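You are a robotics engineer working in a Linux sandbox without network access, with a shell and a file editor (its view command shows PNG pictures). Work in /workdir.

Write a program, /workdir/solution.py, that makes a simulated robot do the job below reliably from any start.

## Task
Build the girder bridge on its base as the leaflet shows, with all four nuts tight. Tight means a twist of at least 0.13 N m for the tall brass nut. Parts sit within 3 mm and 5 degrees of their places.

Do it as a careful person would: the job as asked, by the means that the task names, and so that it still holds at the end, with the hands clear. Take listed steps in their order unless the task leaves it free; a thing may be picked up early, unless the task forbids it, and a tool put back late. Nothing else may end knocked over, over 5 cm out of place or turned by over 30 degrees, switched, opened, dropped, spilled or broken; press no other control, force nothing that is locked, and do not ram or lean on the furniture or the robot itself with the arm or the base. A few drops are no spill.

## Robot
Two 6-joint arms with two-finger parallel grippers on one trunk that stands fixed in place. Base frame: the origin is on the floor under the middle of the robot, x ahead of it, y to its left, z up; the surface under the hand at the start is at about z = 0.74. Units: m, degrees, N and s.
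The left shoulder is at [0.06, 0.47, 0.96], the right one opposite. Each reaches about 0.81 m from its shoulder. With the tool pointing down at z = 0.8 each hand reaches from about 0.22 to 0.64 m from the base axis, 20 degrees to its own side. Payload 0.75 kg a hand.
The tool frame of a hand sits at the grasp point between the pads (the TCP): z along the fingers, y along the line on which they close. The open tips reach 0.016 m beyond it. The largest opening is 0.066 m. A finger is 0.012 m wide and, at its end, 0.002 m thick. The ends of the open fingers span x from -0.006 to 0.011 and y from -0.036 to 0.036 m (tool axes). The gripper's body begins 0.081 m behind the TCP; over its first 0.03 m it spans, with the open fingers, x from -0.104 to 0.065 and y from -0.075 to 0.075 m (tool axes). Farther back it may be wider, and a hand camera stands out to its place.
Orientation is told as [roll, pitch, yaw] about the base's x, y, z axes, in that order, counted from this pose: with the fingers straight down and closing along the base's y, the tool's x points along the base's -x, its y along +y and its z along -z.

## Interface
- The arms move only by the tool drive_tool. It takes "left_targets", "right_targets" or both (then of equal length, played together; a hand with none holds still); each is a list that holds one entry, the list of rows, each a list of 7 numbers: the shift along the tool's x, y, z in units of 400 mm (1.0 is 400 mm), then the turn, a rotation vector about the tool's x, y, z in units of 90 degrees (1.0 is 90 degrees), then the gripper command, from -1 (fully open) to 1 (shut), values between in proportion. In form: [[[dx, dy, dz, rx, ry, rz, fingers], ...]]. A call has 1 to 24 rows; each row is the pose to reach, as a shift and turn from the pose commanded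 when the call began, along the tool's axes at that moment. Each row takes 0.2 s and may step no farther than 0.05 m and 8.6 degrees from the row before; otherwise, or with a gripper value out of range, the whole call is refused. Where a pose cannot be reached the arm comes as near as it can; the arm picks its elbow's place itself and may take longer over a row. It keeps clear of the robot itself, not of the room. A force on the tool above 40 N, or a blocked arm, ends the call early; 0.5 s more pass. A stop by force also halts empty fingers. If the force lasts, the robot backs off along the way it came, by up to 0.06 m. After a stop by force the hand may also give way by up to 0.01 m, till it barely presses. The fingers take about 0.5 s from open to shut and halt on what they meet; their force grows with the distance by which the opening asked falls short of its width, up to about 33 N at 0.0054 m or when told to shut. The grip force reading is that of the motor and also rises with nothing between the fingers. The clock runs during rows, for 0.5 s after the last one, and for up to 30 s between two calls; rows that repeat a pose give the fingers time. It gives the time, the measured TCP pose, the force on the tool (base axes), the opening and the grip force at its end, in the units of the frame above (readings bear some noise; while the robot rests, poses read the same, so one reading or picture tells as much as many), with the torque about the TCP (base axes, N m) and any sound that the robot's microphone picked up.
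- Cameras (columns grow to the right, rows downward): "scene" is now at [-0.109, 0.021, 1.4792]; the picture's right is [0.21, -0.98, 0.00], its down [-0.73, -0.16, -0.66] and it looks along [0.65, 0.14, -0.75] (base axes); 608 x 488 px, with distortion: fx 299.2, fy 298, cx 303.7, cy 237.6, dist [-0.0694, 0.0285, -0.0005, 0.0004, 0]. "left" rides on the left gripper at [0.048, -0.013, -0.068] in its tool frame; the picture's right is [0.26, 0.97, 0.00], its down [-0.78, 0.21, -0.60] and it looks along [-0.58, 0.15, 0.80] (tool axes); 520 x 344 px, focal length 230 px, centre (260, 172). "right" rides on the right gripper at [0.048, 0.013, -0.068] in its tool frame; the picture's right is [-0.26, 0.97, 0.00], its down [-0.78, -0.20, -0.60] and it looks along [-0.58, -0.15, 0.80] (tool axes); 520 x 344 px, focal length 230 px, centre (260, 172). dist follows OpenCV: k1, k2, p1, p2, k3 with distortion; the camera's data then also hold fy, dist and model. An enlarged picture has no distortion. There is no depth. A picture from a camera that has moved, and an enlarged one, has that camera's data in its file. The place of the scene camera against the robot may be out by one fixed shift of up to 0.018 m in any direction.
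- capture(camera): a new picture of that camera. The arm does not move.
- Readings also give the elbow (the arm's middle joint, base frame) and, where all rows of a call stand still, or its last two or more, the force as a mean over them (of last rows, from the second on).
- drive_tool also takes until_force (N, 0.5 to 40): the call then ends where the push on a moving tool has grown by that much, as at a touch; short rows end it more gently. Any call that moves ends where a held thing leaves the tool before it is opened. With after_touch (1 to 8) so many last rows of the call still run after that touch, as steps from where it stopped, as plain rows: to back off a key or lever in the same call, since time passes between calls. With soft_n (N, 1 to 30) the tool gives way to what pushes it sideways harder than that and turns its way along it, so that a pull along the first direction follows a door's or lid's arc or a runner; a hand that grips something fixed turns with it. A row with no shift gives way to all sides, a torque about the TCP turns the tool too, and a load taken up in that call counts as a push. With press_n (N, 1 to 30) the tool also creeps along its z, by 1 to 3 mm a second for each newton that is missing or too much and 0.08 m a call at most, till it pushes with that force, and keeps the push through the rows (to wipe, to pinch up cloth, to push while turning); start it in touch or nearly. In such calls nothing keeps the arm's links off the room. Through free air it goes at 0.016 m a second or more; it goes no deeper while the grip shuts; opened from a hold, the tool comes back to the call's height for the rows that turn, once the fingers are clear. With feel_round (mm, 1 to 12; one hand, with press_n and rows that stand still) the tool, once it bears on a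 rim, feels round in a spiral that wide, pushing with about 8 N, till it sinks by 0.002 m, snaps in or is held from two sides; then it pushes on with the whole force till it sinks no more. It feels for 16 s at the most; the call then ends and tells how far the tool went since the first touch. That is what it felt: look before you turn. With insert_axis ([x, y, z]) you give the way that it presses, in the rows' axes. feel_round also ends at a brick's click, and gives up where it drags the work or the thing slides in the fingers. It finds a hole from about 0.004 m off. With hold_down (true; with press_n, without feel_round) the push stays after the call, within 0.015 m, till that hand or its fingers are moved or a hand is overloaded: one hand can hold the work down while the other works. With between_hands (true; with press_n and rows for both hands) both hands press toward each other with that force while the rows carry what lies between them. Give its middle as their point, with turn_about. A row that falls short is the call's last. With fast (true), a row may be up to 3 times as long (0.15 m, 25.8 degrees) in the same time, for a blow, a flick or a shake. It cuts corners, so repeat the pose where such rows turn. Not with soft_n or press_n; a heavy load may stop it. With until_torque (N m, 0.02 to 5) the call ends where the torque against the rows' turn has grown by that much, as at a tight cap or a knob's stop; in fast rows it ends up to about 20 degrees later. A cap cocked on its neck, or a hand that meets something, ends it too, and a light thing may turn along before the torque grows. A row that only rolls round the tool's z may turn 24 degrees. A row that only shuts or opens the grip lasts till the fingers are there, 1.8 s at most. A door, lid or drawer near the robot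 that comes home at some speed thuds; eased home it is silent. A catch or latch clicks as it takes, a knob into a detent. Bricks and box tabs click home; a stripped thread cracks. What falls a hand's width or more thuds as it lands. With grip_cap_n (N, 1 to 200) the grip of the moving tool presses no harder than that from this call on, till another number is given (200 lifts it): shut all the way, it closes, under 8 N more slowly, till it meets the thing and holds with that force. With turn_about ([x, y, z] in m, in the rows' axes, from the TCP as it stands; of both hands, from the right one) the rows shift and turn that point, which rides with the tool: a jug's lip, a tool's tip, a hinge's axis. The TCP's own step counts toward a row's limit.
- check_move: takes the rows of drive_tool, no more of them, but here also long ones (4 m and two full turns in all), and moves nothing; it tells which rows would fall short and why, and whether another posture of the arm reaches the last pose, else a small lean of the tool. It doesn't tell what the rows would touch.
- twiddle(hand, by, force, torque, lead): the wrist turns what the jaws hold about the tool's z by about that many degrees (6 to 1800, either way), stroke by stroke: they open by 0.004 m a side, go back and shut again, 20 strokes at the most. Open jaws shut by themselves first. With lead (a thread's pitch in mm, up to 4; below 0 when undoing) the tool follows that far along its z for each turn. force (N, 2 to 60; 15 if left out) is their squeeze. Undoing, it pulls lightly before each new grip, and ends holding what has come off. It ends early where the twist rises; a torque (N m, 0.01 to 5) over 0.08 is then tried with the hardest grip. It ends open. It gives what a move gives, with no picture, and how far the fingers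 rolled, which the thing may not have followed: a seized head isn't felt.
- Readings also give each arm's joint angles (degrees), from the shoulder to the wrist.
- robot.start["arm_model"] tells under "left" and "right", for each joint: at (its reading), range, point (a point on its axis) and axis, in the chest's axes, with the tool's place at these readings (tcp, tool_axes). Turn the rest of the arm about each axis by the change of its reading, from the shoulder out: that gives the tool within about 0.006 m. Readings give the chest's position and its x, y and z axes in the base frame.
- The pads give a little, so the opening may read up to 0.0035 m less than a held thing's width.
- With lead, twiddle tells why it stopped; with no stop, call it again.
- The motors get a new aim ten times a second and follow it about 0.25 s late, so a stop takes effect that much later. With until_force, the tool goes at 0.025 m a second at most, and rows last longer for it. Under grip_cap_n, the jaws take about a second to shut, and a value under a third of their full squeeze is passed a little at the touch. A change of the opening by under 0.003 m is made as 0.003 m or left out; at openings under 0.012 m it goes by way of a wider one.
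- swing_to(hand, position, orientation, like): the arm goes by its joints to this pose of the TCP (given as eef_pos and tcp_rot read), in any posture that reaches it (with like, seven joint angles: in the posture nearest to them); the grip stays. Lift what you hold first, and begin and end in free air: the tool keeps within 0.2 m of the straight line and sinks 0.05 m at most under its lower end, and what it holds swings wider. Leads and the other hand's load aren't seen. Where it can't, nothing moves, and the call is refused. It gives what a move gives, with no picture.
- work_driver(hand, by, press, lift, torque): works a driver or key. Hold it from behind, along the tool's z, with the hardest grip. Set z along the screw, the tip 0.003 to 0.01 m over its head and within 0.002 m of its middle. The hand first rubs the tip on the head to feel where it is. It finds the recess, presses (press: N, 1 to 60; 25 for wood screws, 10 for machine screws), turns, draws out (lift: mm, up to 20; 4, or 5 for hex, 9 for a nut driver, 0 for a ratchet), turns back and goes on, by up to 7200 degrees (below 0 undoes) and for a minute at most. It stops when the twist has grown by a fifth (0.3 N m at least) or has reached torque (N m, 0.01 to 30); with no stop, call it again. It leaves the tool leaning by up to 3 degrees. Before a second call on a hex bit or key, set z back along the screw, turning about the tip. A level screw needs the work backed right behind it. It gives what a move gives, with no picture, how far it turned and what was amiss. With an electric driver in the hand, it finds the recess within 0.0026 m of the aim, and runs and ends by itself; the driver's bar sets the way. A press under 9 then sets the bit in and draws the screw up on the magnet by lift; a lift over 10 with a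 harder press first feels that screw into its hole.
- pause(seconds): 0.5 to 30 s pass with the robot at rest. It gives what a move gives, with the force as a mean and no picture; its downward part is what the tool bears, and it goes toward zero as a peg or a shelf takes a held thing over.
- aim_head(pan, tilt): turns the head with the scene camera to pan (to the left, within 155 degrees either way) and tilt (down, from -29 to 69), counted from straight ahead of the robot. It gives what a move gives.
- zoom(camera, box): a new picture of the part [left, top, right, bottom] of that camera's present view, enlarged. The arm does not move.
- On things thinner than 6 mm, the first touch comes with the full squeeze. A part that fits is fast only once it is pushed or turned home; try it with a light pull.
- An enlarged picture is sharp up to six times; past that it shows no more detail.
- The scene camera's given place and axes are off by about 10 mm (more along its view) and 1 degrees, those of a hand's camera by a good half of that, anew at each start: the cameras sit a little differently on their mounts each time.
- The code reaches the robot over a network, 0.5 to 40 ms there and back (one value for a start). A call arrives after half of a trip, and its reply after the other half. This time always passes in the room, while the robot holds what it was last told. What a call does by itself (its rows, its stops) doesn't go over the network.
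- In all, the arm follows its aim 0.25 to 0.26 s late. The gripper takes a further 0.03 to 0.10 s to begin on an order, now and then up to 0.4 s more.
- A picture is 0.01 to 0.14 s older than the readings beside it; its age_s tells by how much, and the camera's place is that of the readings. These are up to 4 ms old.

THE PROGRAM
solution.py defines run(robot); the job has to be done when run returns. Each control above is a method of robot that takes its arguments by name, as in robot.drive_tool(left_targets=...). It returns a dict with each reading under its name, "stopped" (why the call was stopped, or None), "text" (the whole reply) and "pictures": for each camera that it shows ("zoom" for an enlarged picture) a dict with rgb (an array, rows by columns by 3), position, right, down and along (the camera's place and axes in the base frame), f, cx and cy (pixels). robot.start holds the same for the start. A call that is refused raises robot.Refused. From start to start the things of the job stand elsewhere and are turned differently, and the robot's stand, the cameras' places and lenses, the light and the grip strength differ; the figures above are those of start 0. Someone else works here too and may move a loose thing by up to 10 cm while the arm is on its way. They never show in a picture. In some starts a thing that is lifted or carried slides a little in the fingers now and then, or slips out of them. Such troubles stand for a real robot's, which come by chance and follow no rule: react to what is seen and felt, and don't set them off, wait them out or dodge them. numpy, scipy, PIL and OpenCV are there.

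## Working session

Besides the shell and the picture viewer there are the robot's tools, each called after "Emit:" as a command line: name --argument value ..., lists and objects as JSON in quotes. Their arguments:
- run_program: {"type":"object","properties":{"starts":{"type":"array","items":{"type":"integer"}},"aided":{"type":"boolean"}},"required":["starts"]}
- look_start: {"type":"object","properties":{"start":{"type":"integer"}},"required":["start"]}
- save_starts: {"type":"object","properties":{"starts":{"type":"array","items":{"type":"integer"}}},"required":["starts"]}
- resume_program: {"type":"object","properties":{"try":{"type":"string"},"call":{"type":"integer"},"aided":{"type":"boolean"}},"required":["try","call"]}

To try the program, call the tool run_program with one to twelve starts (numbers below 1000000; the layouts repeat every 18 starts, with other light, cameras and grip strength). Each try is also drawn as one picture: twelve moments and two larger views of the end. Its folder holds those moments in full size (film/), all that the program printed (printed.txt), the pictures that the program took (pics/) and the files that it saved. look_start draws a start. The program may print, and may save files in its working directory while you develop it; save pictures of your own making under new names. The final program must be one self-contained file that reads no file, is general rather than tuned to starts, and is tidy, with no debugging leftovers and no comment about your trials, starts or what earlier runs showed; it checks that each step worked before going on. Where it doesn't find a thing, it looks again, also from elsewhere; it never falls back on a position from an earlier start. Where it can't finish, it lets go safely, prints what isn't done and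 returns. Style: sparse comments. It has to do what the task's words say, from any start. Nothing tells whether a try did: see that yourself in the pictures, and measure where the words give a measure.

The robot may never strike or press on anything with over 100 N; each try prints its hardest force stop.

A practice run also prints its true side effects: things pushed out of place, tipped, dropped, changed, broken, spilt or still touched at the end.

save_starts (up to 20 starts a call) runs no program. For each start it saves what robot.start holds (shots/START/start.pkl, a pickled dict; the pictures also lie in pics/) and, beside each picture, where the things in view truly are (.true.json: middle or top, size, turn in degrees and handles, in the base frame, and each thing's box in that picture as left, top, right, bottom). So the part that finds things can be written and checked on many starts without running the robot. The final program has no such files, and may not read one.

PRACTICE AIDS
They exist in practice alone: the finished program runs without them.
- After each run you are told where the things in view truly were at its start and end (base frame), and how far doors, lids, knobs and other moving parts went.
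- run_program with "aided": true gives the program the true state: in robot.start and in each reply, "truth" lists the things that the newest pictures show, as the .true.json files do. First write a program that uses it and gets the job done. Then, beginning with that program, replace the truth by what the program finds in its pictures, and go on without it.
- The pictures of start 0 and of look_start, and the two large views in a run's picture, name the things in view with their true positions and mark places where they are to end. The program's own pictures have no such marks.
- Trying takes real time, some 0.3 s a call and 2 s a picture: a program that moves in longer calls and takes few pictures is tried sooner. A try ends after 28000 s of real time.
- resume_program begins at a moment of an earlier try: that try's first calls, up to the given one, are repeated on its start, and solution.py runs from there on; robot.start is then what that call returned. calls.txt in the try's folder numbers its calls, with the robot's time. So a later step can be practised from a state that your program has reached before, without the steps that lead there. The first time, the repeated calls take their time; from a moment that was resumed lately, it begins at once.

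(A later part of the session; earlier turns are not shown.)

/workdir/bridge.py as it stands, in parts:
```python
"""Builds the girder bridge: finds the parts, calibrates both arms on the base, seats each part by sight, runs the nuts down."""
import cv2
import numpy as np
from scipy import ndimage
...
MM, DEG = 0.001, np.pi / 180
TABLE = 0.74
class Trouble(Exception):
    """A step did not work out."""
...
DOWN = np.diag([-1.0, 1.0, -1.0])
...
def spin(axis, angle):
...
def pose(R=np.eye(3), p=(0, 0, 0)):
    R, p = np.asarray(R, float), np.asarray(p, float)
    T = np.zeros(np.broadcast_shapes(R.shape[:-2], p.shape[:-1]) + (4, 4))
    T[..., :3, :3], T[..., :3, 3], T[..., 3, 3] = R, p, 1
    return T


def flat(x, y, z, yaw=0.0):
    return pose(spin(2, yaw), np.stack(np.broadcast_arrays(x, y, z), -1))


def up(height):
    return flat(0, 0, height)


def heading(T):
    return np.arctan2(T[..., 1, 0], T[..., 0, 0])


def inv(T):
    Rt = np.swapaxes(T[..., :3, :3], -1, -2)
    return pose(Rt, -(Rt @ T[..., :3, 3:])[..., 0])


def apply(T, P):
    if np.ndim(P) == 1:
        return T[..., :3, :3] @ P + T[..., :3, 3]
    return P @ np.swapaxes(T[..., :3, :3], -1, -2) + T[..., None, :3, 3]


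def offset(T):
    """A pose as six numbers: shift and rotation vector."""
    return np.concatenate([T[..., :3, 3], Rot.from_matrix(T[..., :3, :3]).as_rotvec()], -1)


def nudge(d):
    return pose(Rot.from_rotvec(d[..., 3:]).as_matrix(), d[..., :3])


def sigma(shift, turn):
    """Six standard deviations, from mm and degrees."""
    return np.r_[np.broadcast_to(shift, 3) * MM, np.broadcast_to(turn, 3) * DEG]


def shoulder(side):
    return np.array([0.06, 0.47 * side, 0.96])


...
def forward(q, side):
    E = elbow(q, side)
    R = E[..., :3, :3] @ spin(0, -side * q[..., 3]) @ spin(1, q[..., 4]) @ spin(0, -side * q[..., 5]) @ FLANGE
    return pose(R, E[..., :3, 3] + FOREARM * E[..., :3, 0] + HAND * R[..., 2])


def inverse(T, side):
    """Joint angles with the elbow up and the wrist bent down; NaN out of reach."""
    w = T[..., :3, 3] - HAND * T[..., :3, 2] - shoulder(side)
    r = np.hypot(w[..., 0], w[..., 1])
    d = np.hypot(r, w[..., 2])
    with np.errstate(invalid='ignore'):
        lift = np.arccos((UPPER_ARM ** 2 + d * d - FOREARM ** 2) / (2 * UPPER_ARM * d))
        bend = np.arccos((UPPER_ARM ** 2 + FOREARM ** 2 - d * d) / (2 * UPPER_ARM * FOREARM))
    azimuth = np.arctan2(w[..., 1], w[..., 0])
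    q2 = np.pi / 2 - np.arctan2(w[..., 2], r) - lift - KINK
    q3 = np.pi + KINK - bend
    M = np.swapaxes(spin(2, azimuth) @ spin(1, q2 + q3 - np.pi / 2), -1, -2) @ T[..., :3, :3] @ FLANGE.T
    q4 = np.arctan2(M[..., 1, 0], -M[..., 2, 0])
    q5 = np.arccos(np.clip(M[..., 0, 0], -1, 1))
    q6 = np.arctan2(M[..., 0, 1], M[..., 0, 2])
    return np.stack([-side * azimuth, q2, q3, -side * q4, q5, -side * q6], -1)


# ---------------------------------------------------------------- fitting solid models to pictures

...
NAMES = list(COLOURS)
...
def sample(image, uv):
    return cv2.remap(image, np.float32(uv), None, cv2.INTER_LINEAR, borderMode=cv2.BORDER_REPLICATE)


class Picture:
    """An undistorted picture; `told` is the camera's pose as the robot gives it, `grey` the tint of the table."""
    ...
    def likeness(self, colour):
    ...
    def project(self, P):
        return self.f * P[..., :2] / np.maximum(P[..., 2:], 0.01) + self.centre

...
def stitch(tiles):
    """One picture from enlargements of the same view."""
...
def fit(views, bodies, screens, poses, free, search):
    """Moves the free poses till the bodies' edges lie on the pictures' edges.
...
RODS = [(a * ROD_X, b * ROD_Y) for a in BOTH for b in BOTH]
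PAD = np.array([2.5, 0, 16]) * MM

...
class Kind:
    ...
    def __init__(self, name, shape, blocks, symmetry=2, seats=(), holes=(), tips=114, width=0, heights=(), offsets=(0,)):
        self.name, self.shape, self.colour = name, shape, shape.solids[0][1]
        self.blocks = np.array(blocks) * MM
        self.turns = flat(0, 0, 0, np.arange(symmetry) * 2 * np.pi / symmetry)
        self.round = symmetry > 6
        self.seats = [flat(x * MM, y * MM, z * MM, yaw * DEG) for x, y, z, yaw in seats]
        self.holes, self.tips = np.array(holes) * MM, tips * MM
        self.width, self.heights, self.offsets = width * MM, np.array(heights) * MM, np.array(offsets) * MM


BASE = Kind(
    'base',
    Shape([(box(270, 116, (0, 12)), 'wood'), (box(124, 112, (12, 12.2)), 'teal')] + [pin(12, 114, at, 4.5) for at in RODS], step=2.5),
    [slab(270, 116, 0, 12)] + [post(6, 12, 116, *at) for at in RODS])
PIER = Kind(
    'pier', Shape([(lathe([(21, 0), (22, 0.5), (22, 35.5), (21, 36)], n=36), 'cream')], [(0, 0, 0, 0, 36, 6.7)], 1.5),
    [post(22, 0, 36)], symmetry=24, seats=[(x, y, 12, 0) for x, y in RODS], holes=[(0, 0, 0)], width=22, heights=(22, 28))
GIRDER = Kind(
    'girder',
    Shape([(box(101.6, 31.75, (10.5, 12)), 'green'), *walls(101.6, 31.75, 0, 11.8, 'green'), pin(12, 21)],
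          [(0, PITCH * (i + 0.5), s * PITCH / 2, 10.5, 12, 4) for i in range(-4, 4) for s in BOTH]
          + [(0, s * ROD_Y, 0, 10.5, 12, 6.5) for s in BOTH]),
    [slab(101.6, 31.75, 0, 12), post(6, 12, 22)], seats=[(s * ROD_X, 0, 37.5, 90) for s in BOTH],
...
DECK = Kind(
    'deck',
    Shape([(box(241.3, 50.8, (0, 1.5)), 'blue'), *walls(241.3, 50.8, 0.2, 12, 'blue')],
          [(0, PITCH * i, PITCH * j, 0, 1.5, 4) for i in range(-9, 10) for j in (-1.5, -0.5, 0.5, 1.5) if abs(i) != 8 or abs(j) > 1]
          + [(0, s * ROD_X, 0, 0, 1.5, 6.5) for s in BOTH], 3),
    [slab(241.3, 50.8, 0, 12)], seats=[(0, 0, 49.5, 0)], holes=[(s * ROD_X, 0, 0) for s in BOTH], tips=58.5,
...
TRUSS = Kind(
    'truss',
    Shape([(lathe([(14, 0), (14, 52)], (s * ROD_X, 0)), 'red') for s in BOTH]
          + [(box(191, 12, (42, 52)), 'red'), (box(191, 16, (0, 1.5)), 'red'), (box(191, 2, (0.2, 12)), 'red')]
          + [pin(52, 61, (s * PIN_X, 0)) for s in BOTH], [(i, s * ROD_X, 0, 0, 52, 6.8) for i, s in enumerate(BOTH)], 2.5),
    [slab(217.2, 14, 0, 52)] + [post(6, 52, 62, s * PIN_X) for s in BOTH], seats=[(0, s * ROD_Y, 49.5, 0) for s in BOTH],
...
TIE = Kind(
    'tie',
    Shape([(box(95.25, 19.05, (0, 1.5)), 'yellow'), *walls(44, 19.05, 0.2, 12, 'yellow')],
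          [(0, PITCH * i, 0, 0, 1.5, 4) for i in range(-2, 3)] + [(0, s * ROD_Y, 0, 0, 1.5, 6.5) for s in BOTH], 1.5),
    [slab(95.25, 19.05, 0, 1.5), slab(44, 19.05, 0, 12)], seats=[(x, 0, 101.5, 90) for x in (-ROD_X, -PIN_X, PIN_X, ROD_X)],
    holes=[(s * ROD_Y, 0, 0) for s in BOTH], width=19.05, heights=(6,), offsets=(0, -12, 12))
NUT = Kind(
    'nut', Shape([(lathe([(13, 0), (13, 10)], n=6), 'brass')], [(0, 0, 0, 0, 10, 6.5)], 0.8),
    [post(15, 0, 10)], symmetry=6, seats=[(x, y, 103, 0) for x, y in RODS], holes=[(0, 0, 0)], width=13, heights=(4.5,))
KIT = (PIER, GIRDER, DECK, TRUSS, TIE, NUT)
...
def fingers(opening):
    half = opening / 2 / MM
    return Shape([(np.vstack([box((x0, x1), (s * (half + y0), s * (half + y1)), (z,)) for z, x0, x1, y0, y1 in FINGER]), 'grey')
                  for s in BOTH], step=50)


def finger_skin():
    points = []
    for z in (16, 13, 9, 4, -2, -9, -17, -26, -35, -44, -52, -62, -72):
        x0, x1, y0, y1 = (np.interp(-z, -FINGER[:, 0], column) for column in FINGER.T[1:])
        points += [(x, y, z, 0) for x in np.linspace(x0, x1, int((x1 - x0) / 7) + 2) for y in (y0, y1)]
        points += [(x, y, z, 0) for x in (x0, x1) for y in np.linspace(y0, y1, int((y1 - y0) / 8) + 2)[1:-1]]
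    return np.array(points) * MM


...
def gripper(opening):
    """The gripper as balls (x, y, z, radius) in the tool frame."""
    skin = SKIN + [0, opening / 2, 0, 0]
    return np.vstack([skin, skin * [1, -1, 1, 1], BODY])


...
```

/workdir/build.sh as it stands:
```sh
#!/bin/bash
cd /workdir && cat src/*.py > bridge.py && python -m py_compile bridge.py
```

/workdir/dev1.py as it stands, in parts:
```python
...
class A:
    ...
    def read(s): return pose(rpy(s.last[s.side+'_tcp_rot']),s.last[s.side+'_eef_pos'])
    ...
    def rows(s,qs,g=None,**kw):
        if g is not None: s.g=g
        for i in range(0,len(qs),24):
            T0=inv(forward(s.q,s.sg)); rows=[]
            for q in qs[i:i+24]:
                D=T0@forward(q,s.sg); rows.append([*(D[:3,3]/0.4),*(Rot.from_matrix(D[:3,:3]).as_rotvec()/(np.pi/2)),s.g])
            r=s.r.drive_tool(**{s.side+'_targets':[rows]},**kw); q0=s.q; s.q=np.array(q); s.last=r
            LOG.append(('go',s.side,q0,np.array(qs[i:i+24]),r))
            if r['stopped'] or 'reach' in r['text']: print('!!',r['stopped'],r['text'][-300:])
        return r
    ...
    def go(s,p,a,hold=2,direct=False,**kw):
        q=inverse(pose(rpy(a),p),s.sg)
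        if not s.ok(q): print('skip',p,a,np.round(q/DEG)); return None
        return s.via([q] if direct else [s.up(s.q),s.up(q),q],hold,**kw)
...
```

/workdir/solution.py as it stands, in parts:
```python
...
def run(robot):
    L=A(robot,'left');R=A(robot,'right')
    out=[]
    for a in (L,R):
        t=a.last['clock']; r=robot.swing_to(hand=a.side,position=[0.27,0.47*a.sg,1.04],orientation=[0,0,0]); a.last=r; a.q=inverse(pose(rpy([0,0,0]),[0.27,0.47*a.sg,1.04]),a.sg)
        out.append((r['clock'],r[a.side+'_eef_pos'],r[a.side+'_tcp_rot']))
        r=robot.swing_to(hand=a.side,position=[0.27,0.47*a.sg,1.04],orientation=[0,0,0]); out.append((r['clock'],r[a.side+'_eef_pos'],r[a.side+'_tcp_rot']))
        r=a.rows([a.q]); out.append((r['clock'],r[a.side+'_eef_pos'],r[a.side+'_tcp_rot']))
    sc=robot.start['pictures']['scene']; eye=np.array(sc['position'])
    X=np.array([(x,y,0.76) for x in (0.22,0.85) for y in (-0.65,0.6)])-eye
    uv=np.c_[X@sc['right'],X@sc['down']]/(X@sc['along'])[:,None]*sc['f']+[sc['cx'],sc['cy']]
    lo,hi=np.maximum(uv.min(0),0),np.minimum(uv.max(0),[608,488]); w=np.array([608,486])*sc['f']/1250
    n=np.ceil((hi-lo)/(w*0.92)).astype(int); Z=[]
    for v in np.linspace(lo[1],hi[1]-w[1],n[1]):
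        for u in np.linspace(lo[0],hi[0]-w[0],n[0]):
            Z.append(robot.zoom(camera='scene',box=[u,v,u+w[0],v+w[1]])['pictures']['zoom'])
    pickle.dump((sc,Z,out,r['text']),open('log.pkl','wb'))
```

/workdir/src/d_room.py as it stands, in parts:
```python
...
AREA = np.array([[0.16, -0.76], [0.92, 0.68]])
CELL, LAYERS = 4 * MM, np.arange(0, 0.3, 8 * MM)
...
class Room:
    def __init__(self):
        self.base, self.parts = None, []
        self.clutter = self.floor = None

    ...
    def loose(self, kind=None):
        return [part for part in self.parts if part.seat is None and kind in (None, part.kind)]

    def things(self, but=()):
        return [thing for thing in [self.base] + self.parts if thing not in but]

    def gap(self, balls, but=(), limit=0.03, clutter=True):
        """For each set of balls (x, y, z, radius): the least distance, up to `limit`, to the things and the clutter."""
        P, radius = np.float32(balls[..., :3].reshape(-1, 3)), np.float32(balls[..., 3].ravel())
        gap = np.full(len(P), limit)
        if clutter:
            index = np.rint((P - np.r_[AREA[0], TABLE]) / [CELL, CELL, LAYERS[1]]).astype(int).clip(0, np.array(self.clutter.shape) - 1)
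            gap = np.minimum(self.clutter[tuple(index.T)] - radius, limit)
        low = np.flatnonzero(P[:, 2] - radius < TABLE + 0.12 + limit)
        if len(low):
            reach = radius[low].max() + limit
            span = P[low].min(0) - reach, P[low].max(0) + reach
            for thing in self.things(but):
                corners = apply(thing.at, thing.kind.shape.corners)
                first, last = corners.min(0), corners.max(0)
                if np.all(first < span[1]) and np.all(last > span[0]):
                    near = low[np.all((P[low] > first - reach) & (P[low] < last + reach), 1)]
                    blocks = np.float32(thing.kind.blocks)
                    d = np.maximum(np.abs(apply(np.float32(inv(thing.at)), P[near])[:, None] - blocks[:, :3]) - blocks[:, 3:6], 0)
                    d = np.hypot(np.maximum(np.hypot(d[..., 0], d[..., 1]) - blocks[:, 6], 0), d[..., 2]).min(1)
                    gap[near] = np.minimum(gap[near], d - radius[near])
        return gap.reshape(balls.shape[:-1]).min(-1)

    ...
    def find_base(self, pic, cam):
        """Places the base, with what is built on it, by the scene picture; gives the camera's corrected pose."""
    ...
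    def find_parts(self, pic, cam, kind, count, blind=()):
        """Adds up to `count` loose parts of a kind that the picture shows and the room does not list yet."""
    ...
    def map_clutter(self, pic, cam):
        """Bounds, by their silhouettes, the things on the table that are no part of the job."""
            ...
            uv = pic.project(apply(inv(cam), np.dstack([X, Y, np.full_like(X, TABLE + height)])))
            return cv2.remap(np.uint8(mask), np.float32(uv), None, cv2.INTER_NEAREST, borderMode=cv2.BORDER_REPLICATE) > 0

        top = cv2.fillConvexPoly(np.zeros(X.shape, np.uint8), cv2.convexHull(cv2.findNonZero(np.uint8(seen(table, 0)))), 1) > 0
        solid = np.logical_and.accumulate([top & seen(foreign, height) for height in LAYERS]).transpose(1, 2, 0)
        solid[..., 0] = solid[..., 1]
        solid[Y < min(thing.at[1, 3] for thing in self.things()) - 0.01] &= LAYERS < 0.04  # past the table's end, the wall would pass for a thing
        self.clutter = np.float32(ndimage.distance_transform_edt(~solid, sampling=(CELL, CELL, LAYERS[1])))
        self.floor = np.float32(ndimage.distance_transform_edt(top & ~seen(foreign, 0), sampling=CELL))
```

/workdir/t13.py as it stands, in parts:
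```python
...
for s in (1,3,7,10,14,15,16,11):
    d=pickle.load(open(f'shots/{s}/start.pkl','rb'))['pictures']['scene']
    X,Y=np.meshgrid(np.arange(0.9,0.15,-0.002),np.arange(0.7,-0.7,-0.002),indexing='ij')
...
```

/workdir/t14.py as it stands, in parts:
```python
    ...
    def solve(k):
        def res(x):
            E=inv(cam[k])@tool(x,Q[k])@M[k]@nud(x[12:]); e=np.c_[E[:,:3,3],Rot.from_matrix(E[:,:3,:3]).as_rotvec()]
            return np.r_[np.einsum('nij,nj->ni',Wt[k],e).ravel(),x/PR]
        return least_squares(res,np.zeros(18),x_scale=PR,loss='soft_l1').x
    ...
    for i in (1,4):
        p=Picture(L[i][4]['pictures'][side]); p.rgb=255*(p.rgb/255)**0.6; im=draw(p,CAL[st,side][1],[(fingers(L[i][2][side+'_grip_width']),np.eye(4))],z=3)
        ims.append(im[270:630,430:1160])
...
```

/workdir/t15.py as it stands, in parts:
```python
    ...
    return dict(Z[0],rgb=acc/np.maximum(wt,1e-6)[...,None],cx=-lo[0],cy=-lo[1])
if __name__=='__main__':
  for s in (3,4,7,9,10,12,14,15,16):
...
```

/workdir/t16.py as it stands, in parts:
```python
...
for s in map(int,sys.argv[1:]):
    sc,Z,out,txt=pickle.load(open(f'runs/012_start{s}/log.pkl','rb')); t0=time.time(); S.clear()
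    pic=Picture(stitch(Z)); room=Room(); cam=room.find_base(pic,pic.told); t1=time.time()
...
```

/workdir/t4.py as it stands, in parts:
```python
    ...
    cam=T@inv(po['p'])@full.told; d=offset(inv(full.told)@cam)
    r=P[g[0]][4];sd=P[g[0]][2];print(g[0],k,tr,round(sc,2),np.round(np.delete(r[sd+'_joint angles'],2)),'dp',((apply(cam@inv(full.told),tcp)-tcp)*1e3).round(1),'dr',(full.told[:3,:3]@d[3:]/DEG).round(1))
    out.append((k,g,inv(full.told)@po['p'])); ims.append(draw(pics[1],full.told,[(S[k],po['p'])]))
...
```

View /workdir/v/a.png

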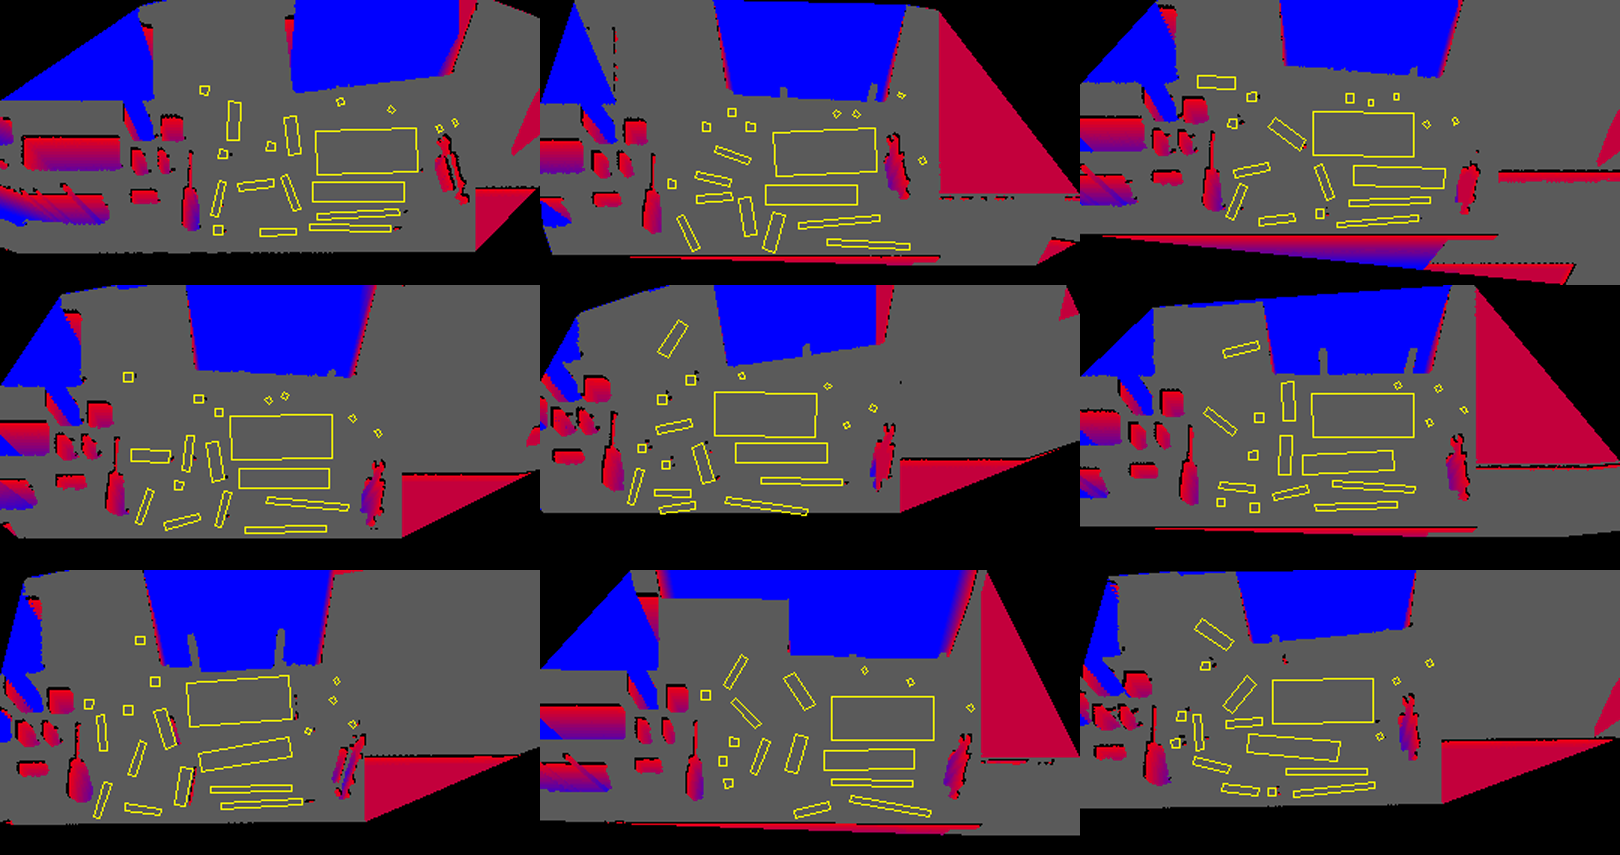

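```bash
cd /workdir
cat > src/e_arm.py <<'E'
# ---------------------------------------------------------------- one arm: calibration, moves, looks

OPEN = 0.066
# joint offsets, the arm's stand and the camera's mount
ERROR_SIGMA = np.r_[np.array([0.7, 0.7, 1.2, 3, 2, 2]) * DEG, sigma((20, 20, 10), (0.8, 0.8, 1.5)), sigma((5, 5, 8), 1)]
LAG = np.array([0.25, -0.2, 0.9, -0.2, -0.55, -0.3]) * DEG


def strain(q, least_elbow=30):
    """How awkward a posture is; infinite where the arm cannot hold it well."""
    q = np.nan_to_num(q / DEG, nan=999)
    possible = np.all((q > (-120, -70, least_elbow, -160, 12, -163)) & (q < (120, 68, 165, 160, 120, 163)), -1)
    cost = np.square(np.maximum(42 - q[..., 2], 0) / 9) + np.square(np.maximum(32 - q[..., 4], 0) / 14)
    cost += np.square(q[..., 3] / 110) + np.square(q[..., 5] / 200)
    return np.where(possible, cost, np.inf)


class Arm:
    def __init__(self, robot, room, name):
        self.robot, self.room, self.name = robot, room, name
        self.side = 1 if name == 'left' else -1
        self.reply, self.opening, self.held, self.grip = robot.start, OPEN, None, None
        self.told_mount = inv(self.told_tool()) @ Picture(robot.start['pictures'][name]).told
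        self.q = self.aim = inverse(self.told_tool(), self.side)
        self.adrift, self.parked, self.calibrated, self.bias = True, False, False, LAG
        self.set_error(np.zeros(18))

    def set_error(self, error):
        S = pose(p=shoulder(self.side))
        self.error, self.stand, self.mount = error, S @ nudge(error[6:12]) @ inv(S), self.told_mount @ nudge(error[12:])

    def told_tool(self):
        return pose(Rot.from_euler('xyz', self.reply[self.name + '_tcp_rot'], degrees=True).as_matrix() @ DOWN, self.reply[self.name + '_eef_pos'])

    def tool(self, q=None):
        """Where the tool truly is at these readings."""
        return self.stand @ forward((self.q if q is None else q) + self.error[:6], self.side)

    def joints(self, T):
        return inverse(inv(self.stand) @ T, self.side) - self.error[:6]

    def width(self):
        return self.reply[self.name + '_grip_width']

    def balls(self, T):
        local = gripper(self.held.kind.width if self.held else self.opening)
        if self.held:
            skin = apply(self.grip, self.held.kind.shape.skin)
            local = np.vstack([local, np.c_[skin, np.zeros(len(skin))]])
        return place(local, T)

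    def gap(self, T):
        balls = self.balls(T)
        return np.minimum(self.room.gap(balls, [self.held]), (balls[..., 2] - balls[..., 3]).min(-1) - TABLE)

    def note(self, reply):
        self.reply, self.parked = reply, False
        self.q = inverse(self.told_tool(), self.side)

    def drive(self, rows, opening=None):
        """Runs through rows of joint angles."""
        self.opening = self.opening if opening is None else float(np.clip(opening, 0, OPEN))
        if not np.all(np.isfinite(rows)):
            raise Trouble('a pose is out of reach')
        for k in range(0, len(rows), 24):
            moves = offset(inv(forward(self.aim, self.side)) @ forward(np.array(rows[k:k + 24]), self.side))
            moves = np.c_[moves[:, :3] / 0.4, moves[:, 3:] / (90 * DEG), np.full(len(moves), 1 - 2 * self.opening / OPEN)]
            self.note(self.robot.drive_tool(**{self.name + '_targets': [moves.tolist()]}))
            if self.reply['stopped'] or 'out of reach' in self.reply['text']:
                self.aim, self.adrift = self.q, True
                raise Trouble(f'the {self.name} arm was stopped: {self.reply["stopped"] or "out of reach"}')
            self.aim = rows[k:k + 24][-1]

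    def rows(self, waypoints, step=0.04):
        """Rows from waypoint to waypoint that ease in and out."""
        waypoints = np.array(waypoints)
        q = np.vstack([waypoints[:1]] + [np.linspace(a, b, 13)[1:] for a, b in zip(waypoints, waypoints[1:])])
        T = forward(q, self.side)
        d = offset(inv(T[:-1]) @ T[1:])
        length = np.r_[0, np.cumsum(1e-6 + np.max([np.linalg.norm(d[:, :3], axis=1) / step, np.linalg.norm(d[:, 3:], axis=1) / (7.5 * DEG),
                                                   np.abs(np.diff(q, axis=0)).max(1) / (10 * DEG)], 0))]
        pace = np.ones(int(length[-1]) + 2)
        pace[[0, -1]] = 0.5
        marks = np.cumsum(pace) / pace.sum() * length[-1]
        return list(np.stack([np.interp(marks, length, column) for column in q.T], 1))

    def climb(self, q, count):
        """Postures 2 cm apart, straight up from q; near full reach, by the shoulder alone."""
        path = [q]
        for _ in range(count):
            higher = self.joints(up(0.02) @ self.tool(path[-1]))
            if not (np.isfinite(strain(higher, min(q[2] / DEG - 4, 30))) and np.abs(higher - path[-1]).max() < 20 * DEG):
                higher = path[-1] - [0, 0.02 / np.linalg.norm((self.tool(path[-1])[:3, 3] - shoulder(self.side))[:2]), 0, 0, 0, 0]
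            path.append(higher)
        return path

    def travel(self, goal, opening=None):
        """Goes to these joint angles by the lowest way that clears everything."""
        if not np.all(np.isfinite(goal)):
            raise Trouble('a pose is out of reach')
        self.opening = self.opening if opening is None else min(opening, OPEN)
        ends = self.climb(self.aim, 16), self.climb(goal, 16)
        heights = [self.tool(np.array(path))[:, 2, 3] for path in ends]
        best = (-np.inf, 0, 0)
        for level in np.arange(min(heights[0][0], heights[1][0]), TABLE + 0.34, 0.02):
            i, j = (min(np.searchsorted(h, level - 0.005), 16) for h in heights)
            count = int(np.abs(ends[0][i] - ends[1][j]).max() / (2 * DEG)) + 2
            gap = self.gap(self.tool(np.linspace(ends[0][i], ends[1][j], min(count, 50)))).min()
            best = max(best, (gap - 0.02 * level, i, j))
            if gap > 0.018:
                break
        _, i, j = best
        rows = self.rows(ends[0][:i + 1], 0.03) + [ends[0][i]] if i else []
        if self.adrift:
            self.drive(rows)
            self.sync(ends[0][i])
            rows = []
        rows += self.rows([ends[0][i], ends[1][j]])
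        self.drive(rows + ([ends[1][j]] * 2 + self.rows(ends[1][j::-1], 0.025) if j else []))

    def sync(self, q):
        """Commands a pose outright, so that it is known again what the rows count from."""
        T = forward(q, self.side)
        self.note(self.robot.swing_to(hand=self.name, position=T[:3, 3].tolist(), like=self.reply[self.name + '_joint angles'],
                                      orientation=Rot.from_matrix(T[:3, :3] @ DOWN).as_euler('xyz', degrees=True).tolist()))
        self.aim, self.adrift = q, False

    def park(self):
        if not self.parked:
            q = inverse(pose(DOWN, (0.27, 0.47 * self.side, 1.04)), self.side)
            if self.room.base:
                self.travel(q)
            else:
                self.sync(q)
            self.parked = True

    def stroke(self, target):
        """Comes down to a pose, always in the same way, so that the joints' friction leaves the same error."""
        outward = (target[:3, 3] - shoulder(self.side)) * (1, 1, 0)
        across = np.cross((0, 0, self.side), outward / np.linalg.norm(outward))

        def at(height, aside=0.0):
            return pose(spin(2, aside * self.side * 3 * DEG) @ target[:3, :3], target[:3, 3] + aside * 8 * MM * across + (0, 0, height))

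        top, aside = next(((h, a) for h, a in ((0.012, 1), (0.012, -1), (0.024, 1), (0.012, 0.5), (0.04, 1), (0.06, 1))
                           if self.gap(at(h, a)) > 4 * MM), (0.012, 0.3))
        way = [at(top, aside), at(top, aside / 2), at(top), at(top)] + [at(h) for h in np.arange(top - 0.008, 0.011, -0.008)]
        way = self.joints(np.array(way + [at(h * MM) for h in (10, 8, 6, 4, 2, 0)])) + self.bias
        if not np.all(np.isfinite(way)) or np.abs(way - self.aim).max() > 40 * DEG:
            raise Trouble('a pose is out of reach')
        self.drive(self.rows([self.aim, way[0]], 0.025)[1:] + list(way))
        self.target = target

    def learn(self):
        self.bias = self.bias + 0.7 * (self.joints(self.target) - self.q)

    def shift(self, rise, step=2 * MM, opening=None):
        """Goes on from the last stroke, straight down or up."""
        way = up(np.linspace(0, rise, int(abs(rise) / step) + 2)[1:]) @ self.target
        self.drive(list(self.joints(way) + self.bias), opening)
        self.target = way[-1]

    def sink(self, height, step=2 * MM):
        """Goes on down till the tool is at this height, or meets something just above it."""
        self.shift(height - self.tool()[2, 3], step)
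        for _ in range(2):
            left = self.tool()[2, 3] - height
            if 1.2 * MM < left:
                self.shift(-min(left, 3 * MM))
        return self.tool()[2, 3] - height

    def set_fingers(self, opening):
        self.drive([self.aim] * 2, opening)
        return self.width()

    def look(self, points=None, closest=4.0):
        """A picture from the hand: the whole view, or the part of it that holds these points."""
        if points is None:
            data = self.robot.capture(camera=self.name)['pictures'][self.name]
        else:
            whole = self.robot.start['pictures'][self.name]
            size = np.array(whole['rgb'].shape[1::-1], float)
            P = apply(inv(self.tool() @ self.mount), points)
            uv = (whole['f'] * P[:, :2] / np.maximum(P[:, 2:], 0.01) + (whole['cx'], whole['cy'])).clip(0, size)
            half = size / 2 * np.clip((np.ptp(uv, axis=0) / size).max() * 1.15, 1 / closest, 0.9)
            middle = ((uv.min(0) + uv.max(0)) / 2).clip(half, size - half)
            data = self.robot.zoom(camera=self.name, box=[*map(float, middle - half), *map(float, middle + half)])['pictures']['zoom']
        pic = Picture(data, None if points is None else self.grey)
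        pic.q = self.q = inverse(pic.told @ inv(self.told_mount), self.side)
        pic.tool = self.tool()
        pic.cam = pic.tool @ self.mount
        pic.fingers = fingers(self.width())
        return pic

    def viewpoints(self, spots, distances, tilts):
        """Safe postures from which the camera sees these spots beside the fingers."""
        sight = self.mount[:3, :3] @ [0, -0.32, 0.95]
        level = Rot.align_vectors([(0, 0, 1)], [sight])[0].as_matrix()
        poses = []
        for spot in spots:
            ahead = np.arctan2(*(spot - shoulder(self.side))[1::-1])
            for distance, tilt, turn, roll in product(distances, tilts, (-45, 0, 45), range(-150, 151, 50)):
                R = spin(2, ahead + turn * DEG) @ spin(1, -tilt * DEG) @ DOWN @ spin(2, roll * DEG) @ level
                poses.append(pose(R, spot - R @ (self.mount[:3, 3] + distance * sight)))
        poses = np.array(poses)
        q = self.joints(poses)
        good = (strain(q) < 2.5) & (poses[:, 2, 3] > TABLE + 0.16) & (poses[:, 2, 2] < -0.55) & (poses[:, 1, 3] * self.side > -0.2)
        good[good] = self.gap(poses[good]) > 0.029
        return q[good]

    def sight_base(self, pic):
        """The camera's true pose by the base in its picture, with its covariance, or None."""
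        base = self.room.base.at
        x, y = np.meshgrid(np.linspace(-0.13, 0.13, 27), np.linspace(-0.055, 0.055, 12))
        P = apply(inv(pic.cam) @ base, np.c_[x.ravel(), y.ravel(), np.full(x.size, 0.012)])
        turns = np.array([(a, b, 0) for a in np.arange(-15, 16, 1.5) for b in np.arange(-15, 16, 1.5)]) * DEG
        uv = pic.project(P @ Rot.from_rotvec(turns).as_matrix())
        teal, wood = (sample(pic.likeness(NAMES.index(name)), uv) for name in ('teal', 'wood'))
        turn = turns[np.where(np.abs(x.ravel()) < 0.062, 2 * teal, wood).sum(1).argmax()]
        screens = [(pic.fingers, [pic.tool], 5 * MM)] + self.room.screens([self.room.base])
        fits = [fit([(pic, ['camera'])], {0: (BASE.shape, [base])}, screens, {'camera': pic.cam @ nudge(np.r_[0, 0, 0, turn[:2], roll * DEG])},
                    {'camera': sigma(20, 6)}, (20, 15, 10, 8, 6, 4, 3, 2, 1)) for roll in (-5, 0, 5)]
        poses, spread, seen = max(fits, key=lambda f: f[2][0])
        return (poses['camera'], spread['camera']) if seen[0] > 0.6 else None

    def calibrate(self):
        """Fits joint offsets, stand and camera mount to views of the base from many sides; gives the pictures."""
        base = self.room.base.at
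        spots = apply(base, np.array([(x, 0, 0.03) for x in (-0.06, 0, 0.06)]))
        for distances in ((0.22, 0.28), (0.28, 0.34), (0.34, 0.42), (0.42, 0.5)):
            offers = self.viewpoints(spots, distances, (10, 25, 40, 52, 62))
            if len(offers) >= 60:
                break
        if len(offers) < 10:
            raise Trouble(f'the {self.name} camera cannot get a view of the base')
        spread = offers * (3, 2, 1, 1, 1.3, 0.7)
        chosen = [strain(offers).argmin()]
        while len(chosen) < 10:
            chosen.append(np.linalg.norm(spread[:, None] - spread[chosen], axis=2).min(1).argmax())
        sights, pictures = [], []
        while chosen:
            k = chosen.pop(np.abs(offers[chosen] - self.aim).max(1).argmin())
            self.travel(offers[k])
            self.drive([self.aim])
            pictures.append(self.look())
            sight = self.sight_base(pictures[-1])
            if sight:
                sights.append((self.q, sight[0], np.linalg.cholesky(np.linalg.inv(sight[1] + np.diag(sigma(0.3, 0.06) ** 2))).T))
        if len(sights) < 6:
            raise Trouble(f'the {self.name} camera saw the base too seldom')
        q, cameras, weights = map(np.array, zip(*sights))

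        def misses(error):
            self.set_error(error)
            return np.r_[np.einsum('nij,nj->ni', weights, offset(inv(cameras) @ self.tool(q) @ self.mount)).ravel(), error / ERROR_SIGMA]

        solution = least_squares(misses, np.zeros(18), x_scale=ERROR_SIGMA, loss='soft_l1')
        if np.median(np.abs(misses(solution.x))) > 2:
            self.set_error(np.zeros(18))
            raise Trouble(f'the views of the {self.name} camera do not agree')
        self.calibrated, self.grey = True, np.median([pic.grey for pic in pictures], 0)
        for pic in pictures:
            pic.tool = self.tool(pic.q)
            pic.cam = pic.tool @ self.mount
        return pictures


E
python - <<'E'
p='/workdir/src/a_kin.py'; s=open(p).read()
s=s.replace("import cv2\n","from itertools import product\n\nimport cv2\n")
s=s.replace("def offset(T):","""def place(balls, T):
    \"\"\"Balls (x, y, z, radius) carried to each of these poses.\"\"\"
    P = apply(T, balls[:, :3])
    return np.concatenate([P, np.broadcast_to(balls[:, 3:], P.shape[:-1] + (1,))], -1)


def offset(T):""")
open(p,'w').write(s)
p='/workdir/src/c_parts.py'; s=open(p).read()
s=s.replace("""        self.width, self.heights, self.offsets = width * MM, np.array(heights) * MM, np.array(offsets) * MM
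""","""        self.width = width * MM
        z, x, lean = np.array(list(product(heights, offsets, LEANS)), float).reshape(-1, 3).T
        R = spin(1, lean * DEG) @ DOWN
        pad = PAD * (len(holes) > 1, 1, 1)
        self.grips = pose(R, np.c_[x, 0 * x, z + 1.5 * np.abs(lean) / 45] * MM - R @ pad)
        self.leans, self.effort = lean, np.square(lean / 28) + np.square(x / 18)
""")
s=s.replace("PAD = np.array","LEANS = np.arange(-45, 46, 7.5)\nPAD = np.array")
s=s.replace("(x, y, z, 0) for x in np.linspace","(x, y, z, 0.02 * (16 - z)) for x in np.linspace").replace("(x, y, z, 0) for x in (x0, x1)","(x, y, z, 0.02 * (16 - z)) for x in (x0, x1)")
open(p,'w').write(s)
E
cat > src/f_plan.py <<'E'
# ---------------------------------------------------------------- choosing grips and places to set things down

HOVER = 5 * MM


class Hold:
    """A way to hold a part at a pose: how wide the fingers may open there, and how far above it they must let go."""

    def __init__(self, cost, at, opening, drop):
        self.cost, self.at, self.opening, self.drop = cost, at, opening, drop


class Move:
    def __init__(self, arm, part, grip, pick, put, seat=None):
        self.arm, self.part, self.grip, self.pick, self.put, self.seat = arm, part, grip, pick, put, seat
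        self.cost = pick.cost + put.cost + part.kind.effort[grip]


def entry(kind, seat):
    """How far above its seat a part's holes meet the tips that they go over."""
    tips = 0.1105 if kind is TIE and abs(seat[0, 3]) < 0.05 else kind.tips
    return tips - seat[2, 3] - kind.holes[0, 2]


class Planner:
    def __init__(self, room, arms):
        self.room, self.arms = room, arms

    def reach(self, arm, kind, at, grips, rise, least_elbow):
        """The strain of holding a part at each pose, by grip and by turn of the part."""
        T = (at[..., None, :, :] @ kind.turns)[..., None, :, :, :] @ kind.grips[grips, None]
        return np.maximum(strain(arm.joints(T), least_elbow), strain(arm.joints(up(rise) @ T), least_elbow - 3)), T

    def holds(self, arm, kind, at, rise, but=(), grips=None, drops=(0,), least_elbow=30):
        """For each grip that works, the best way to hold a part at a pose."""
        grips = np.arange(len(kind.grips)) if grips is None else np.array(grips, int)
        cost, T = self.reach(arm, kind, at, grips, rise, least_elbow)
        g, turn = np.nonzero(np.isfinite(cost))
        best = {}
        for drop, spare in product(drops, (7 * MM, 4 * MM)):
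            extra = drop / 0.012 + (spare < 5 * MM) * 0.5
            worth = np.array([grips[a] not in best or best[grips[a]].cost > cost[a, b] + extra for a, b in zip(g, turn)], bool)
            if not worth.any():
                continue
            a, b = g[worth], turn[worth]
            opening = min(kind.width + 2 * spare, OPEN)
            balls = place(gripper(opening), up(drop) @ T[a, b])
            gap = self.room.gap(balls, but, 7 * MM, clutter=False)
            total = cost[a, b] + extra + np.square((7 * MM - gap) / (3.5 * MM)) + 4 * (self.room.clutter_gap(balls).min(-1) < 2 * MM)
            for k in np.flatnonzero((gap > 1.5 * MM) & (balls[..., 2].min(-1) > TABLE + MM)):
                if grips[a[k]] not in best or total[k] < best[grips[a[k]]].cost:
                    best[grips[a[k]]] = Hold(total[k], at @ kind.turns[b[k]], opening, drop)
        return best

    def picks(self, arm, part, but=()):
        return self.holds(arm, part.kind, part.at, 0.04, but, least_elbow=20)

    def puts(self, arm, kind, seat, but=(), base=None, grips=None):
        drops = (0, 0.01, 0.02, 0.03) if kind is PIER else (0,) if kind is NUT else (0, 0.005)
        if kind is NUT and grips is None:
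            grips = np.flatnonzero(kind.leans == 0)
        return self.holds(arm, kind, (self.room.base.at if base is None else base) @ seat, entry(kind, seat) + 0.02, but, grips, drops)

    def to_seat(self, parts, seats):
        """The best next move that brings one of the parts to, or nearer to, one of the seats."""
        kind = parts[0].kind
        picks = {(arm, part): self.picks(arm, part) for arm in self.arms for part in parts}
        puts = {(arm, n): self.puts(arm, kind, seat) for arm in self.arms for n, seat in enumerate(seats)}
        moves = [Move(arm, part, grip, picks[arm, part][grip], put, seats[n]) for (arm, n), holds in puts.items()
                 for part in parts for grip, put in holds.items() if grip in picks[arm, part]]
        best = min(moves, key=lambda move: move.cost, default=None)
        if best and best.cost < 9:
            return best
        onward = [(put.cost + kind.effort[grip], arm, grip) for (arm, _), holds in puts.items() for grip, put in holds.items()]
        onward = sorted(onward, key=lambda option: option[0])[:16]
        for part in sorted(parts, key=lambda p: min((hold.cost for arm in self.arms for hold in picks[arm, p].values()), default=np.inf)):
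            relay = onward and self.aside(part, onward)
            if relay:
                return relay if best is None or relay.cost + 3 < best.cost else best
        return best

    def spots(self, part, avoid):
        """Poses on the free table, or on the bare base, where a part can stand well clear of everything."""
        kind, room = part.kind, self.room
        yaws = np.arange(0, 2 * np.pi / len(kind.turns) - 0.01, 15 * DEG)
        x, y, yaw = np.array(list(product(np.arange(*AREA[:, 0], 0.015), np.arange(*AREA[:, 1], 0.015), yaws))).T
        at = flat(x, y, TABLE, yaw)
        foot = kind.shape.skin[kind.shape.skin[:, 2] < 2 * MM]
        ends = apply(at, foot[[foot[:, 0].argmin(), foot[:, 0].argmax()]])
        at = at[(ends[..., :2] @ room.safe[:, :2].T + room.safe[:, 2] < 0).all((1, 2))]
        foot = np.c_[foot[::len(foot) // 16 + 1], np.zeros(len(foot))[::len(foot) // 16 + 1]]
        balls = place(foot, at)
        free = (room.gap(balls, [part], clutter=False) > 0.016) & (room.floor_gap(balls).min(-1) > 0.012) & ~avoid(balls)
        patch = [room.base.at @ flat(x, y, 0.012) for x in (-0.04, 0, 0.04) for y in (-0.025, 0.025)] if kind is PIER else []
        return np.concatenate([at[free], np.reshape(patch, (-1, 4, 4))])

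    def aside(self, part, onward=None, avoid=lambda balls: False):
        """A move to a free spot from where one of the onward (cost, arm, grip) options can take the part again."""
        kind = part.kind
        onward = onward or [(kind.effort[grip], arm, grip) for arm in self.arms for grip in np.argsort(kind.effort)[:3]]
        first = [(hold.cost + kind.effort[grip], arm, grip, hold) for arm in self.arms for grip, hold in self.picks(arm, part).items()]
        first = sorted(first, key=lambda option: option[0])[:16]
        spots = self.spots(part, avoid)
        if not first or not len(spots):
            return None
        rough = 3 * np.linalg.norm(spots[:, :2, 3] - part.at[:2, 3], axis=1)
        for options in (first, onward):
            rough += np.min([option[0] + self.reach(option[1], kind, spots, [option[2]], 0.04, 26)[0].min((1, 2)) for option in options], 0)
        best, before = None, part.at
        for _ in range(25):
            k = rough.argmin()
            if rough[k] >= (best.cost if best else np.inf):
                break
            part.at = spots[k]
            there = {arm: self.holds(arm, kind, part.at, 0.04, (), sorted({o[2] for o in first + onward if o[1] is arm}), least_elbow=26)
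                     for arm in self.arms}
            part.at = before
            later = min((cost + there[arm][grip].cost for cost, arm, grip in onward if grip in there[arm]), default=np.inf)
            for _, arm, grip, hold in first:
                if grip in there[arm] and np.isfinite(later):
                    move = Move(arm, part, grip, hold, there[arm][grip])
                    move.cost += later + 3 * np.linalg.norm(spots[k, :2, 3] - before[:2, 3])
                    best = move if best is None or move.cost < best.cost else best
            rough[(np.linalg.norm(spots[:, :2, 3] - spots[k, :2, 3], axis=1) < 0.02) & (np.abs(heading(spots) - heading(spots[k])) < 0.3)] = np.inf
        return best


E
python - <<'E'
p='/workdir/src/d_room.py'; s=open(p).read()
a=s.index("        gap = np.full(len(P), limit)"); b=s.index("        low = np.flatnonzero")
s=s[:a]+"        gap = np.minimum(self.clutter_gap(balls).ravel(), limit) if clutter else np.full(len(P), limit)\n"+s[b:]
s=s.replace("    def gap(self, balls","""    def cells(self, balls):
        index = np.rint((balls[..., :3] - np.r_[AREA[0], TABLE]) / [CELL, CELL, LAYERS[1]]).astype(int)
        return tuple(np.moveaxis(index.clip(0, np.array(self.clutter.shape) - 1), -1, 0))

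    def clutter_gap(self, balls):
        return self.clutter[self.cells(balls)] - balls[..., 3]

    def floor_gap(self, balls):
        return self.floor[self.cells(balls)[:2]]

    def gap(self, balls""")
s=s.replace("self.clutter = self.floor = None","self.clutter = self.floor = self.safe = None")
s=s.replace("""        self.floor = np.float32(ndimage.distance_transform_edt(top & ~seen(foreign, 0), sampling=CELL))
""","""        self.floor = np.float32(ndimage.distance_transform_edt(top & ~seen(foreign, 0), sampling=CELL))
        if self.safe is None:  # whatever lies between things that stand on the table is table
            self.safe = ConvexHull(np.vstack([apply(thing.at, thing.kind.shape.corners * (0.9, 1, 1))[:, :2] for thing in self.things()])).equations
""")
open(p,'w').write(s)
E
./build.sh; cat > t18.py <<'E'
import pickle,sys,time
from bridge import *
np.set_printoptions(precision=3,suppress=True,linewidth=170)
class Rb: pass
def setup(s):
    sc,Z,out,txt=pickle.load(open(f'runs/012_start{s}/log.pkl','rb'))
    pic=Picture(stitch(Z)); room=Room(); cam=room.find_base(pic,pic.told)
    for k in (TRUSS,DECK,GIRDER,TIE,PIER,NUT): room.find_parts(pic,cam,k,len(k.seats))
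    room.map_clutter(pic,cam)
    rb=Rb(); rb.start=pickle.load(open(f'shots/{s}/start.pkl','rb'))
    return room,[Arm(rb,room,n) for n in ('left','right')]
def show(m):
    k=m.part.kind; g=k.grips[m.grip]
    return f"{k.name} {m.arm.name[0]} lean {k.leans[m.grip]:.0f} x{apply(g,PAD)[0]*1e3:.0f} c {m.cost:.1f}={m.pick.cost:.1f}+{m.put.cost:.1f} drop {m.put.drop*1e3:.0f} {m.pick.at[:2,3]}->{m.put.at[:3,3]} {'SEAT' if m.seat is not None else ''}"
if __name__=='__main__':
  for s in map(int,sys.argv[1:]):
    room,arms=setup(s); P=Planner(room,arms); print('==',s,room.base.at[:2,3],[len(a.viewpoints(apply(room.base.at,np.array([(x,0,.03) for x in (-.06,0,.06)])),(.22,.28),(10,25,40,52,62))) for a in arms])
    for k in KIT[:3]:
        seats=list(k.seats)
        for it in range(12):
            if not seats: break
            t=time.time(); m=P.to_seat(room.loose(k),seats)
            if m is None: print('  none',k.name,[len(P.picks(a,p)) for a in arms for p in room.loose(k)],[len(P.puts(a,k,st)) for a in arms for st in seats]); break
            print('  ',show(m),round(time.time()-t,1))
            m.part.at=m.put.at
            if m.seat is not None: m.part.seat=m.seat; seats=[x for x in seats if x is not m.seat]
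E
python t18.py 3 4 7 10 14 16
```

```text
== 3 [ 0.515 -0.297] [5, 282]
   pier r lean -15 x-2 c 0.3=0.0+0.0 drop 0 [ 0.528 -0.044]->[ 0.473 -0.197  0.752] SEAT 0.9
   pier r lean -15 x-2 c 0.3=0.0+0.0 drop 0 [0.305 0.096]->[ 0.549 -0.194  0.752] SEAT 0.6
   pier r lean -38 x-2 c 2.3=0.0+0.5 drop 0 [0.507 0.084]->[ 0.557 -0.397  0.752] SEAT 0.4
  none pier [9, 0] [0, 26]
   girder r lean -15 x0 c 0.3=0.0+0.0 drop 0 [ 0.558 -0.1  ]->[ 0.519 -0.398  0.778] SEAT 0.1
   girder l lean 38 x-12 c 7.3=0.5+3.0 drop 0 [0.595 0.056]->[ 0.28 -0.1   0.74]  0.8
   girder r lean 0 x0 c 0.6=0.5+0.0 drop 0 [ 0.28 -0.1 ]->[ 0.511 -0.195  0.777] SEAT 0.2
   deck r lean 0 x0 c 2.6=2.4+0.1 drop 0 [ 0.407 -0.276]->[ 0.515 -0.297  0.79 ] SEAT 0.1
== 4 [ 0.515 -0.081] [90, 205]
   pier l lean -15 x-2 c 0.3=0.0+0.0 drop 0 [0.58  0.118]->[0.472 0.019 0.752] SEAT 0.7
   pier l lean -30 x-2 c 1.2=0.0+0.0 drop 0 [0.619 0.168]->[0.548 0.022 0.752] SEAT 0.5
   pier l lean 0 x-2 c 1.1=0.0+0.0 drop 0 [0.427 0.326]->[0.265 0.005 0.74 ]  1.5
   pier r lean 0 x-2 c 0.0=0.0+0.0 drop 0 [0.265 0.005]->[ 0.481 -0.184  0.752] SEAT 0.6
   pier l lean 0 x-2 c 1.2=0.0+0.0 drop 0 [0.579 0.234]->[0.265 0.005 0.74 ]  1.1
   pier r lean -8 x-2 c 0.1=0.0+0.0 drop 0 [0.265 0.005]->[ 0.557 -0.181  0.752] SEAT 0.4
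   girder r lean 0 x0 c 0.2=0.2+0.0 drop 0 [0.301 0.054]->[ 0.519 -0.183  0.778] SEAT 0.3
   girder l lean 22 x12 c 1.6=0.1+0.4 drop 0 [0.343 0.125]->[0.51  0.02  0.777] SEAT 0.1
   deck r lean -8 x0 c 0.3=0.1+0.2 drop 0 [ 0.4   -0.045]->[ 0.515 -0.081  0.79 ] SEAT 0.1
== 7 [ 0.563 -0.077] [70, 175]
   pier r lean -8 x-2 c 0.1=0.0+0.0 drop 0 [0.351 0.04 ]->[ 0.525 -0.178  0.752] SEAT 0.7
   pier l lean -22 x-2 c 0.6=0.0+0.0 drop 0 [0.66  0.222]->[0.524 0.025 0.752] SEAT 0.2
   pier l lean -38 x-2 c 2.4=0.4+0.2 drop 0 [0.59  0.271]->[0.601 0.025 0.752] SEAT 0.1
   pier r lean -45 x-2 c 3.2=0.2+0.5 drop 0 [ 0.658 -0.04 ]->[ 0.601 -0.178  0.752] SEAT 0.1
  none girder [0, 0, 0, 0] [31, 0, 2, 79]
   deck r lean 22 x15 c 1.9=0.2+0.4 drop 0 [ 0.449 -0.171]->[ 0.563 -0.077  0.79 ] SEAT 0.1
== 10 [0.576 0.079] [164, 61]
   pier l lean 0 x-2 c 0.0=0.0+0.0 drop 0 [0.613 0.354]->[0.538 0.181 0.752] SEAT 0.7
   pier l lean -15 x-2 c 0.4=0.0+0.1 drop 0 [0.666 0.278]->[0.614 0.18  0.752] SEAT 0.5
   pier l lean -30 x-2 c 1.9=0.5+0.3 drop 0 [0.483 0.407]->[ 0.537 -0.023  0.752] SEAT 0.4
   pier l lean -45 x-2 c 5.6=0.6+2.4 drop 0 [0.44  0.343]->[ 0.613 -0.023  0.752] SEAT 0.2
   girder l lean -8 x0 c 0.2=0.1+0.0 drop 0 [0.443 0.244]->[0.576 0.18  0.778] SEAT 0.1
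   girder l lean 45 x36 c 8.8=0.8+1.5 drop 5 [0.775 0.324]->[ 0.575 -0.023  0.777] SEAT 0.0
   deck l lean -30 x0 c 2.1=0.3+0.7 drop 0 [0.472 0.035]->[0.576 0.079 0.79 ] SEAT 0.1
== 14 [0.57  0.042] [128, 79]
   pier l lean -8 x-2 c 0.1=0.0+0.0 drop 0 [0.56  0.442]->[0.525 0.14  0.752] SEAT 0.6
   pier l lean -22 x-2 c 0.7=0.0+0.0 drop 0 [0.62  0.266]->[0.601 0.146 0.752] SEAT 0.4
   pier l lean -45 x-2 c 3.1=0.3+0.2 drop 0 [0.731 0.306]->[ 0.539 -0.062  0.752] SEAT 0.2
   pier l lean 0 x-2 c 3.1=0.0+0.0 drop 0 [0.545 0.338]->[0.28  0.215 0.74 ]  1.1
   pier r lean -38 x-2 c 2.3=0.2+0.2 drop 0 [0.28  0.215]->[ 0.615 -0.057  0.752] SEAT 0.2
   girder l lean 8 x0 c 2.0=1.3+0.6 drop 0 [0.341 0.191]->[0.563 0.143 0.777] SEAT 0.3
  none girder [91, 0] [0, 42]
   deck l lean -30 x-15 c 2.6=0.3+0.4 drop 0 [0.429 0.026]->[0.57  0.042 0.789] SEAT 0.1
== 16 [0.57  0.032] [133, 90]
   pier l lean -8 x-2 c 0.1=0.0+0.0 drop 0 [0.327 0.167]->[0.53  0.133 0.752] SEAT 0.7
   pier l lean -22 x-2 c 0.7=0.0+0.1 drop 0 [0.662 0.344]->[0.606 0.134 0.752] SEAT 0.5
   pier l lean -45 x-2 c 3.3=0.6+0.2 drop 0 [0.528 0.407]->[ 0.533 -0.07   0.752] SEAT 0.4
   pier l lean -22 x-2 c 4.4=0.4+0.0 drop 0 [0.455 0.423]->[0.545 0.031 0.752]  1.2
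   pier r lean -38 x-2 c 2.1=0.2+0.1 drop 0 [0.545 0.031]->[ 0.609 -0.069  0.752] SEAT 0.1
   girder l lean -15 x0 c 0.4=0.0+0.1 drop 0 [0.587 0.253]->[0.568 0.133 0.777] SEAT 0.1
  none girder [0, 0] [0, 48]
   deck l lean 38 x0 c 3.2=0.4+1.0 drop 0 [0.447 0.11 ]->[0.57  0.032 0.79 ] SEAT 0.1
```

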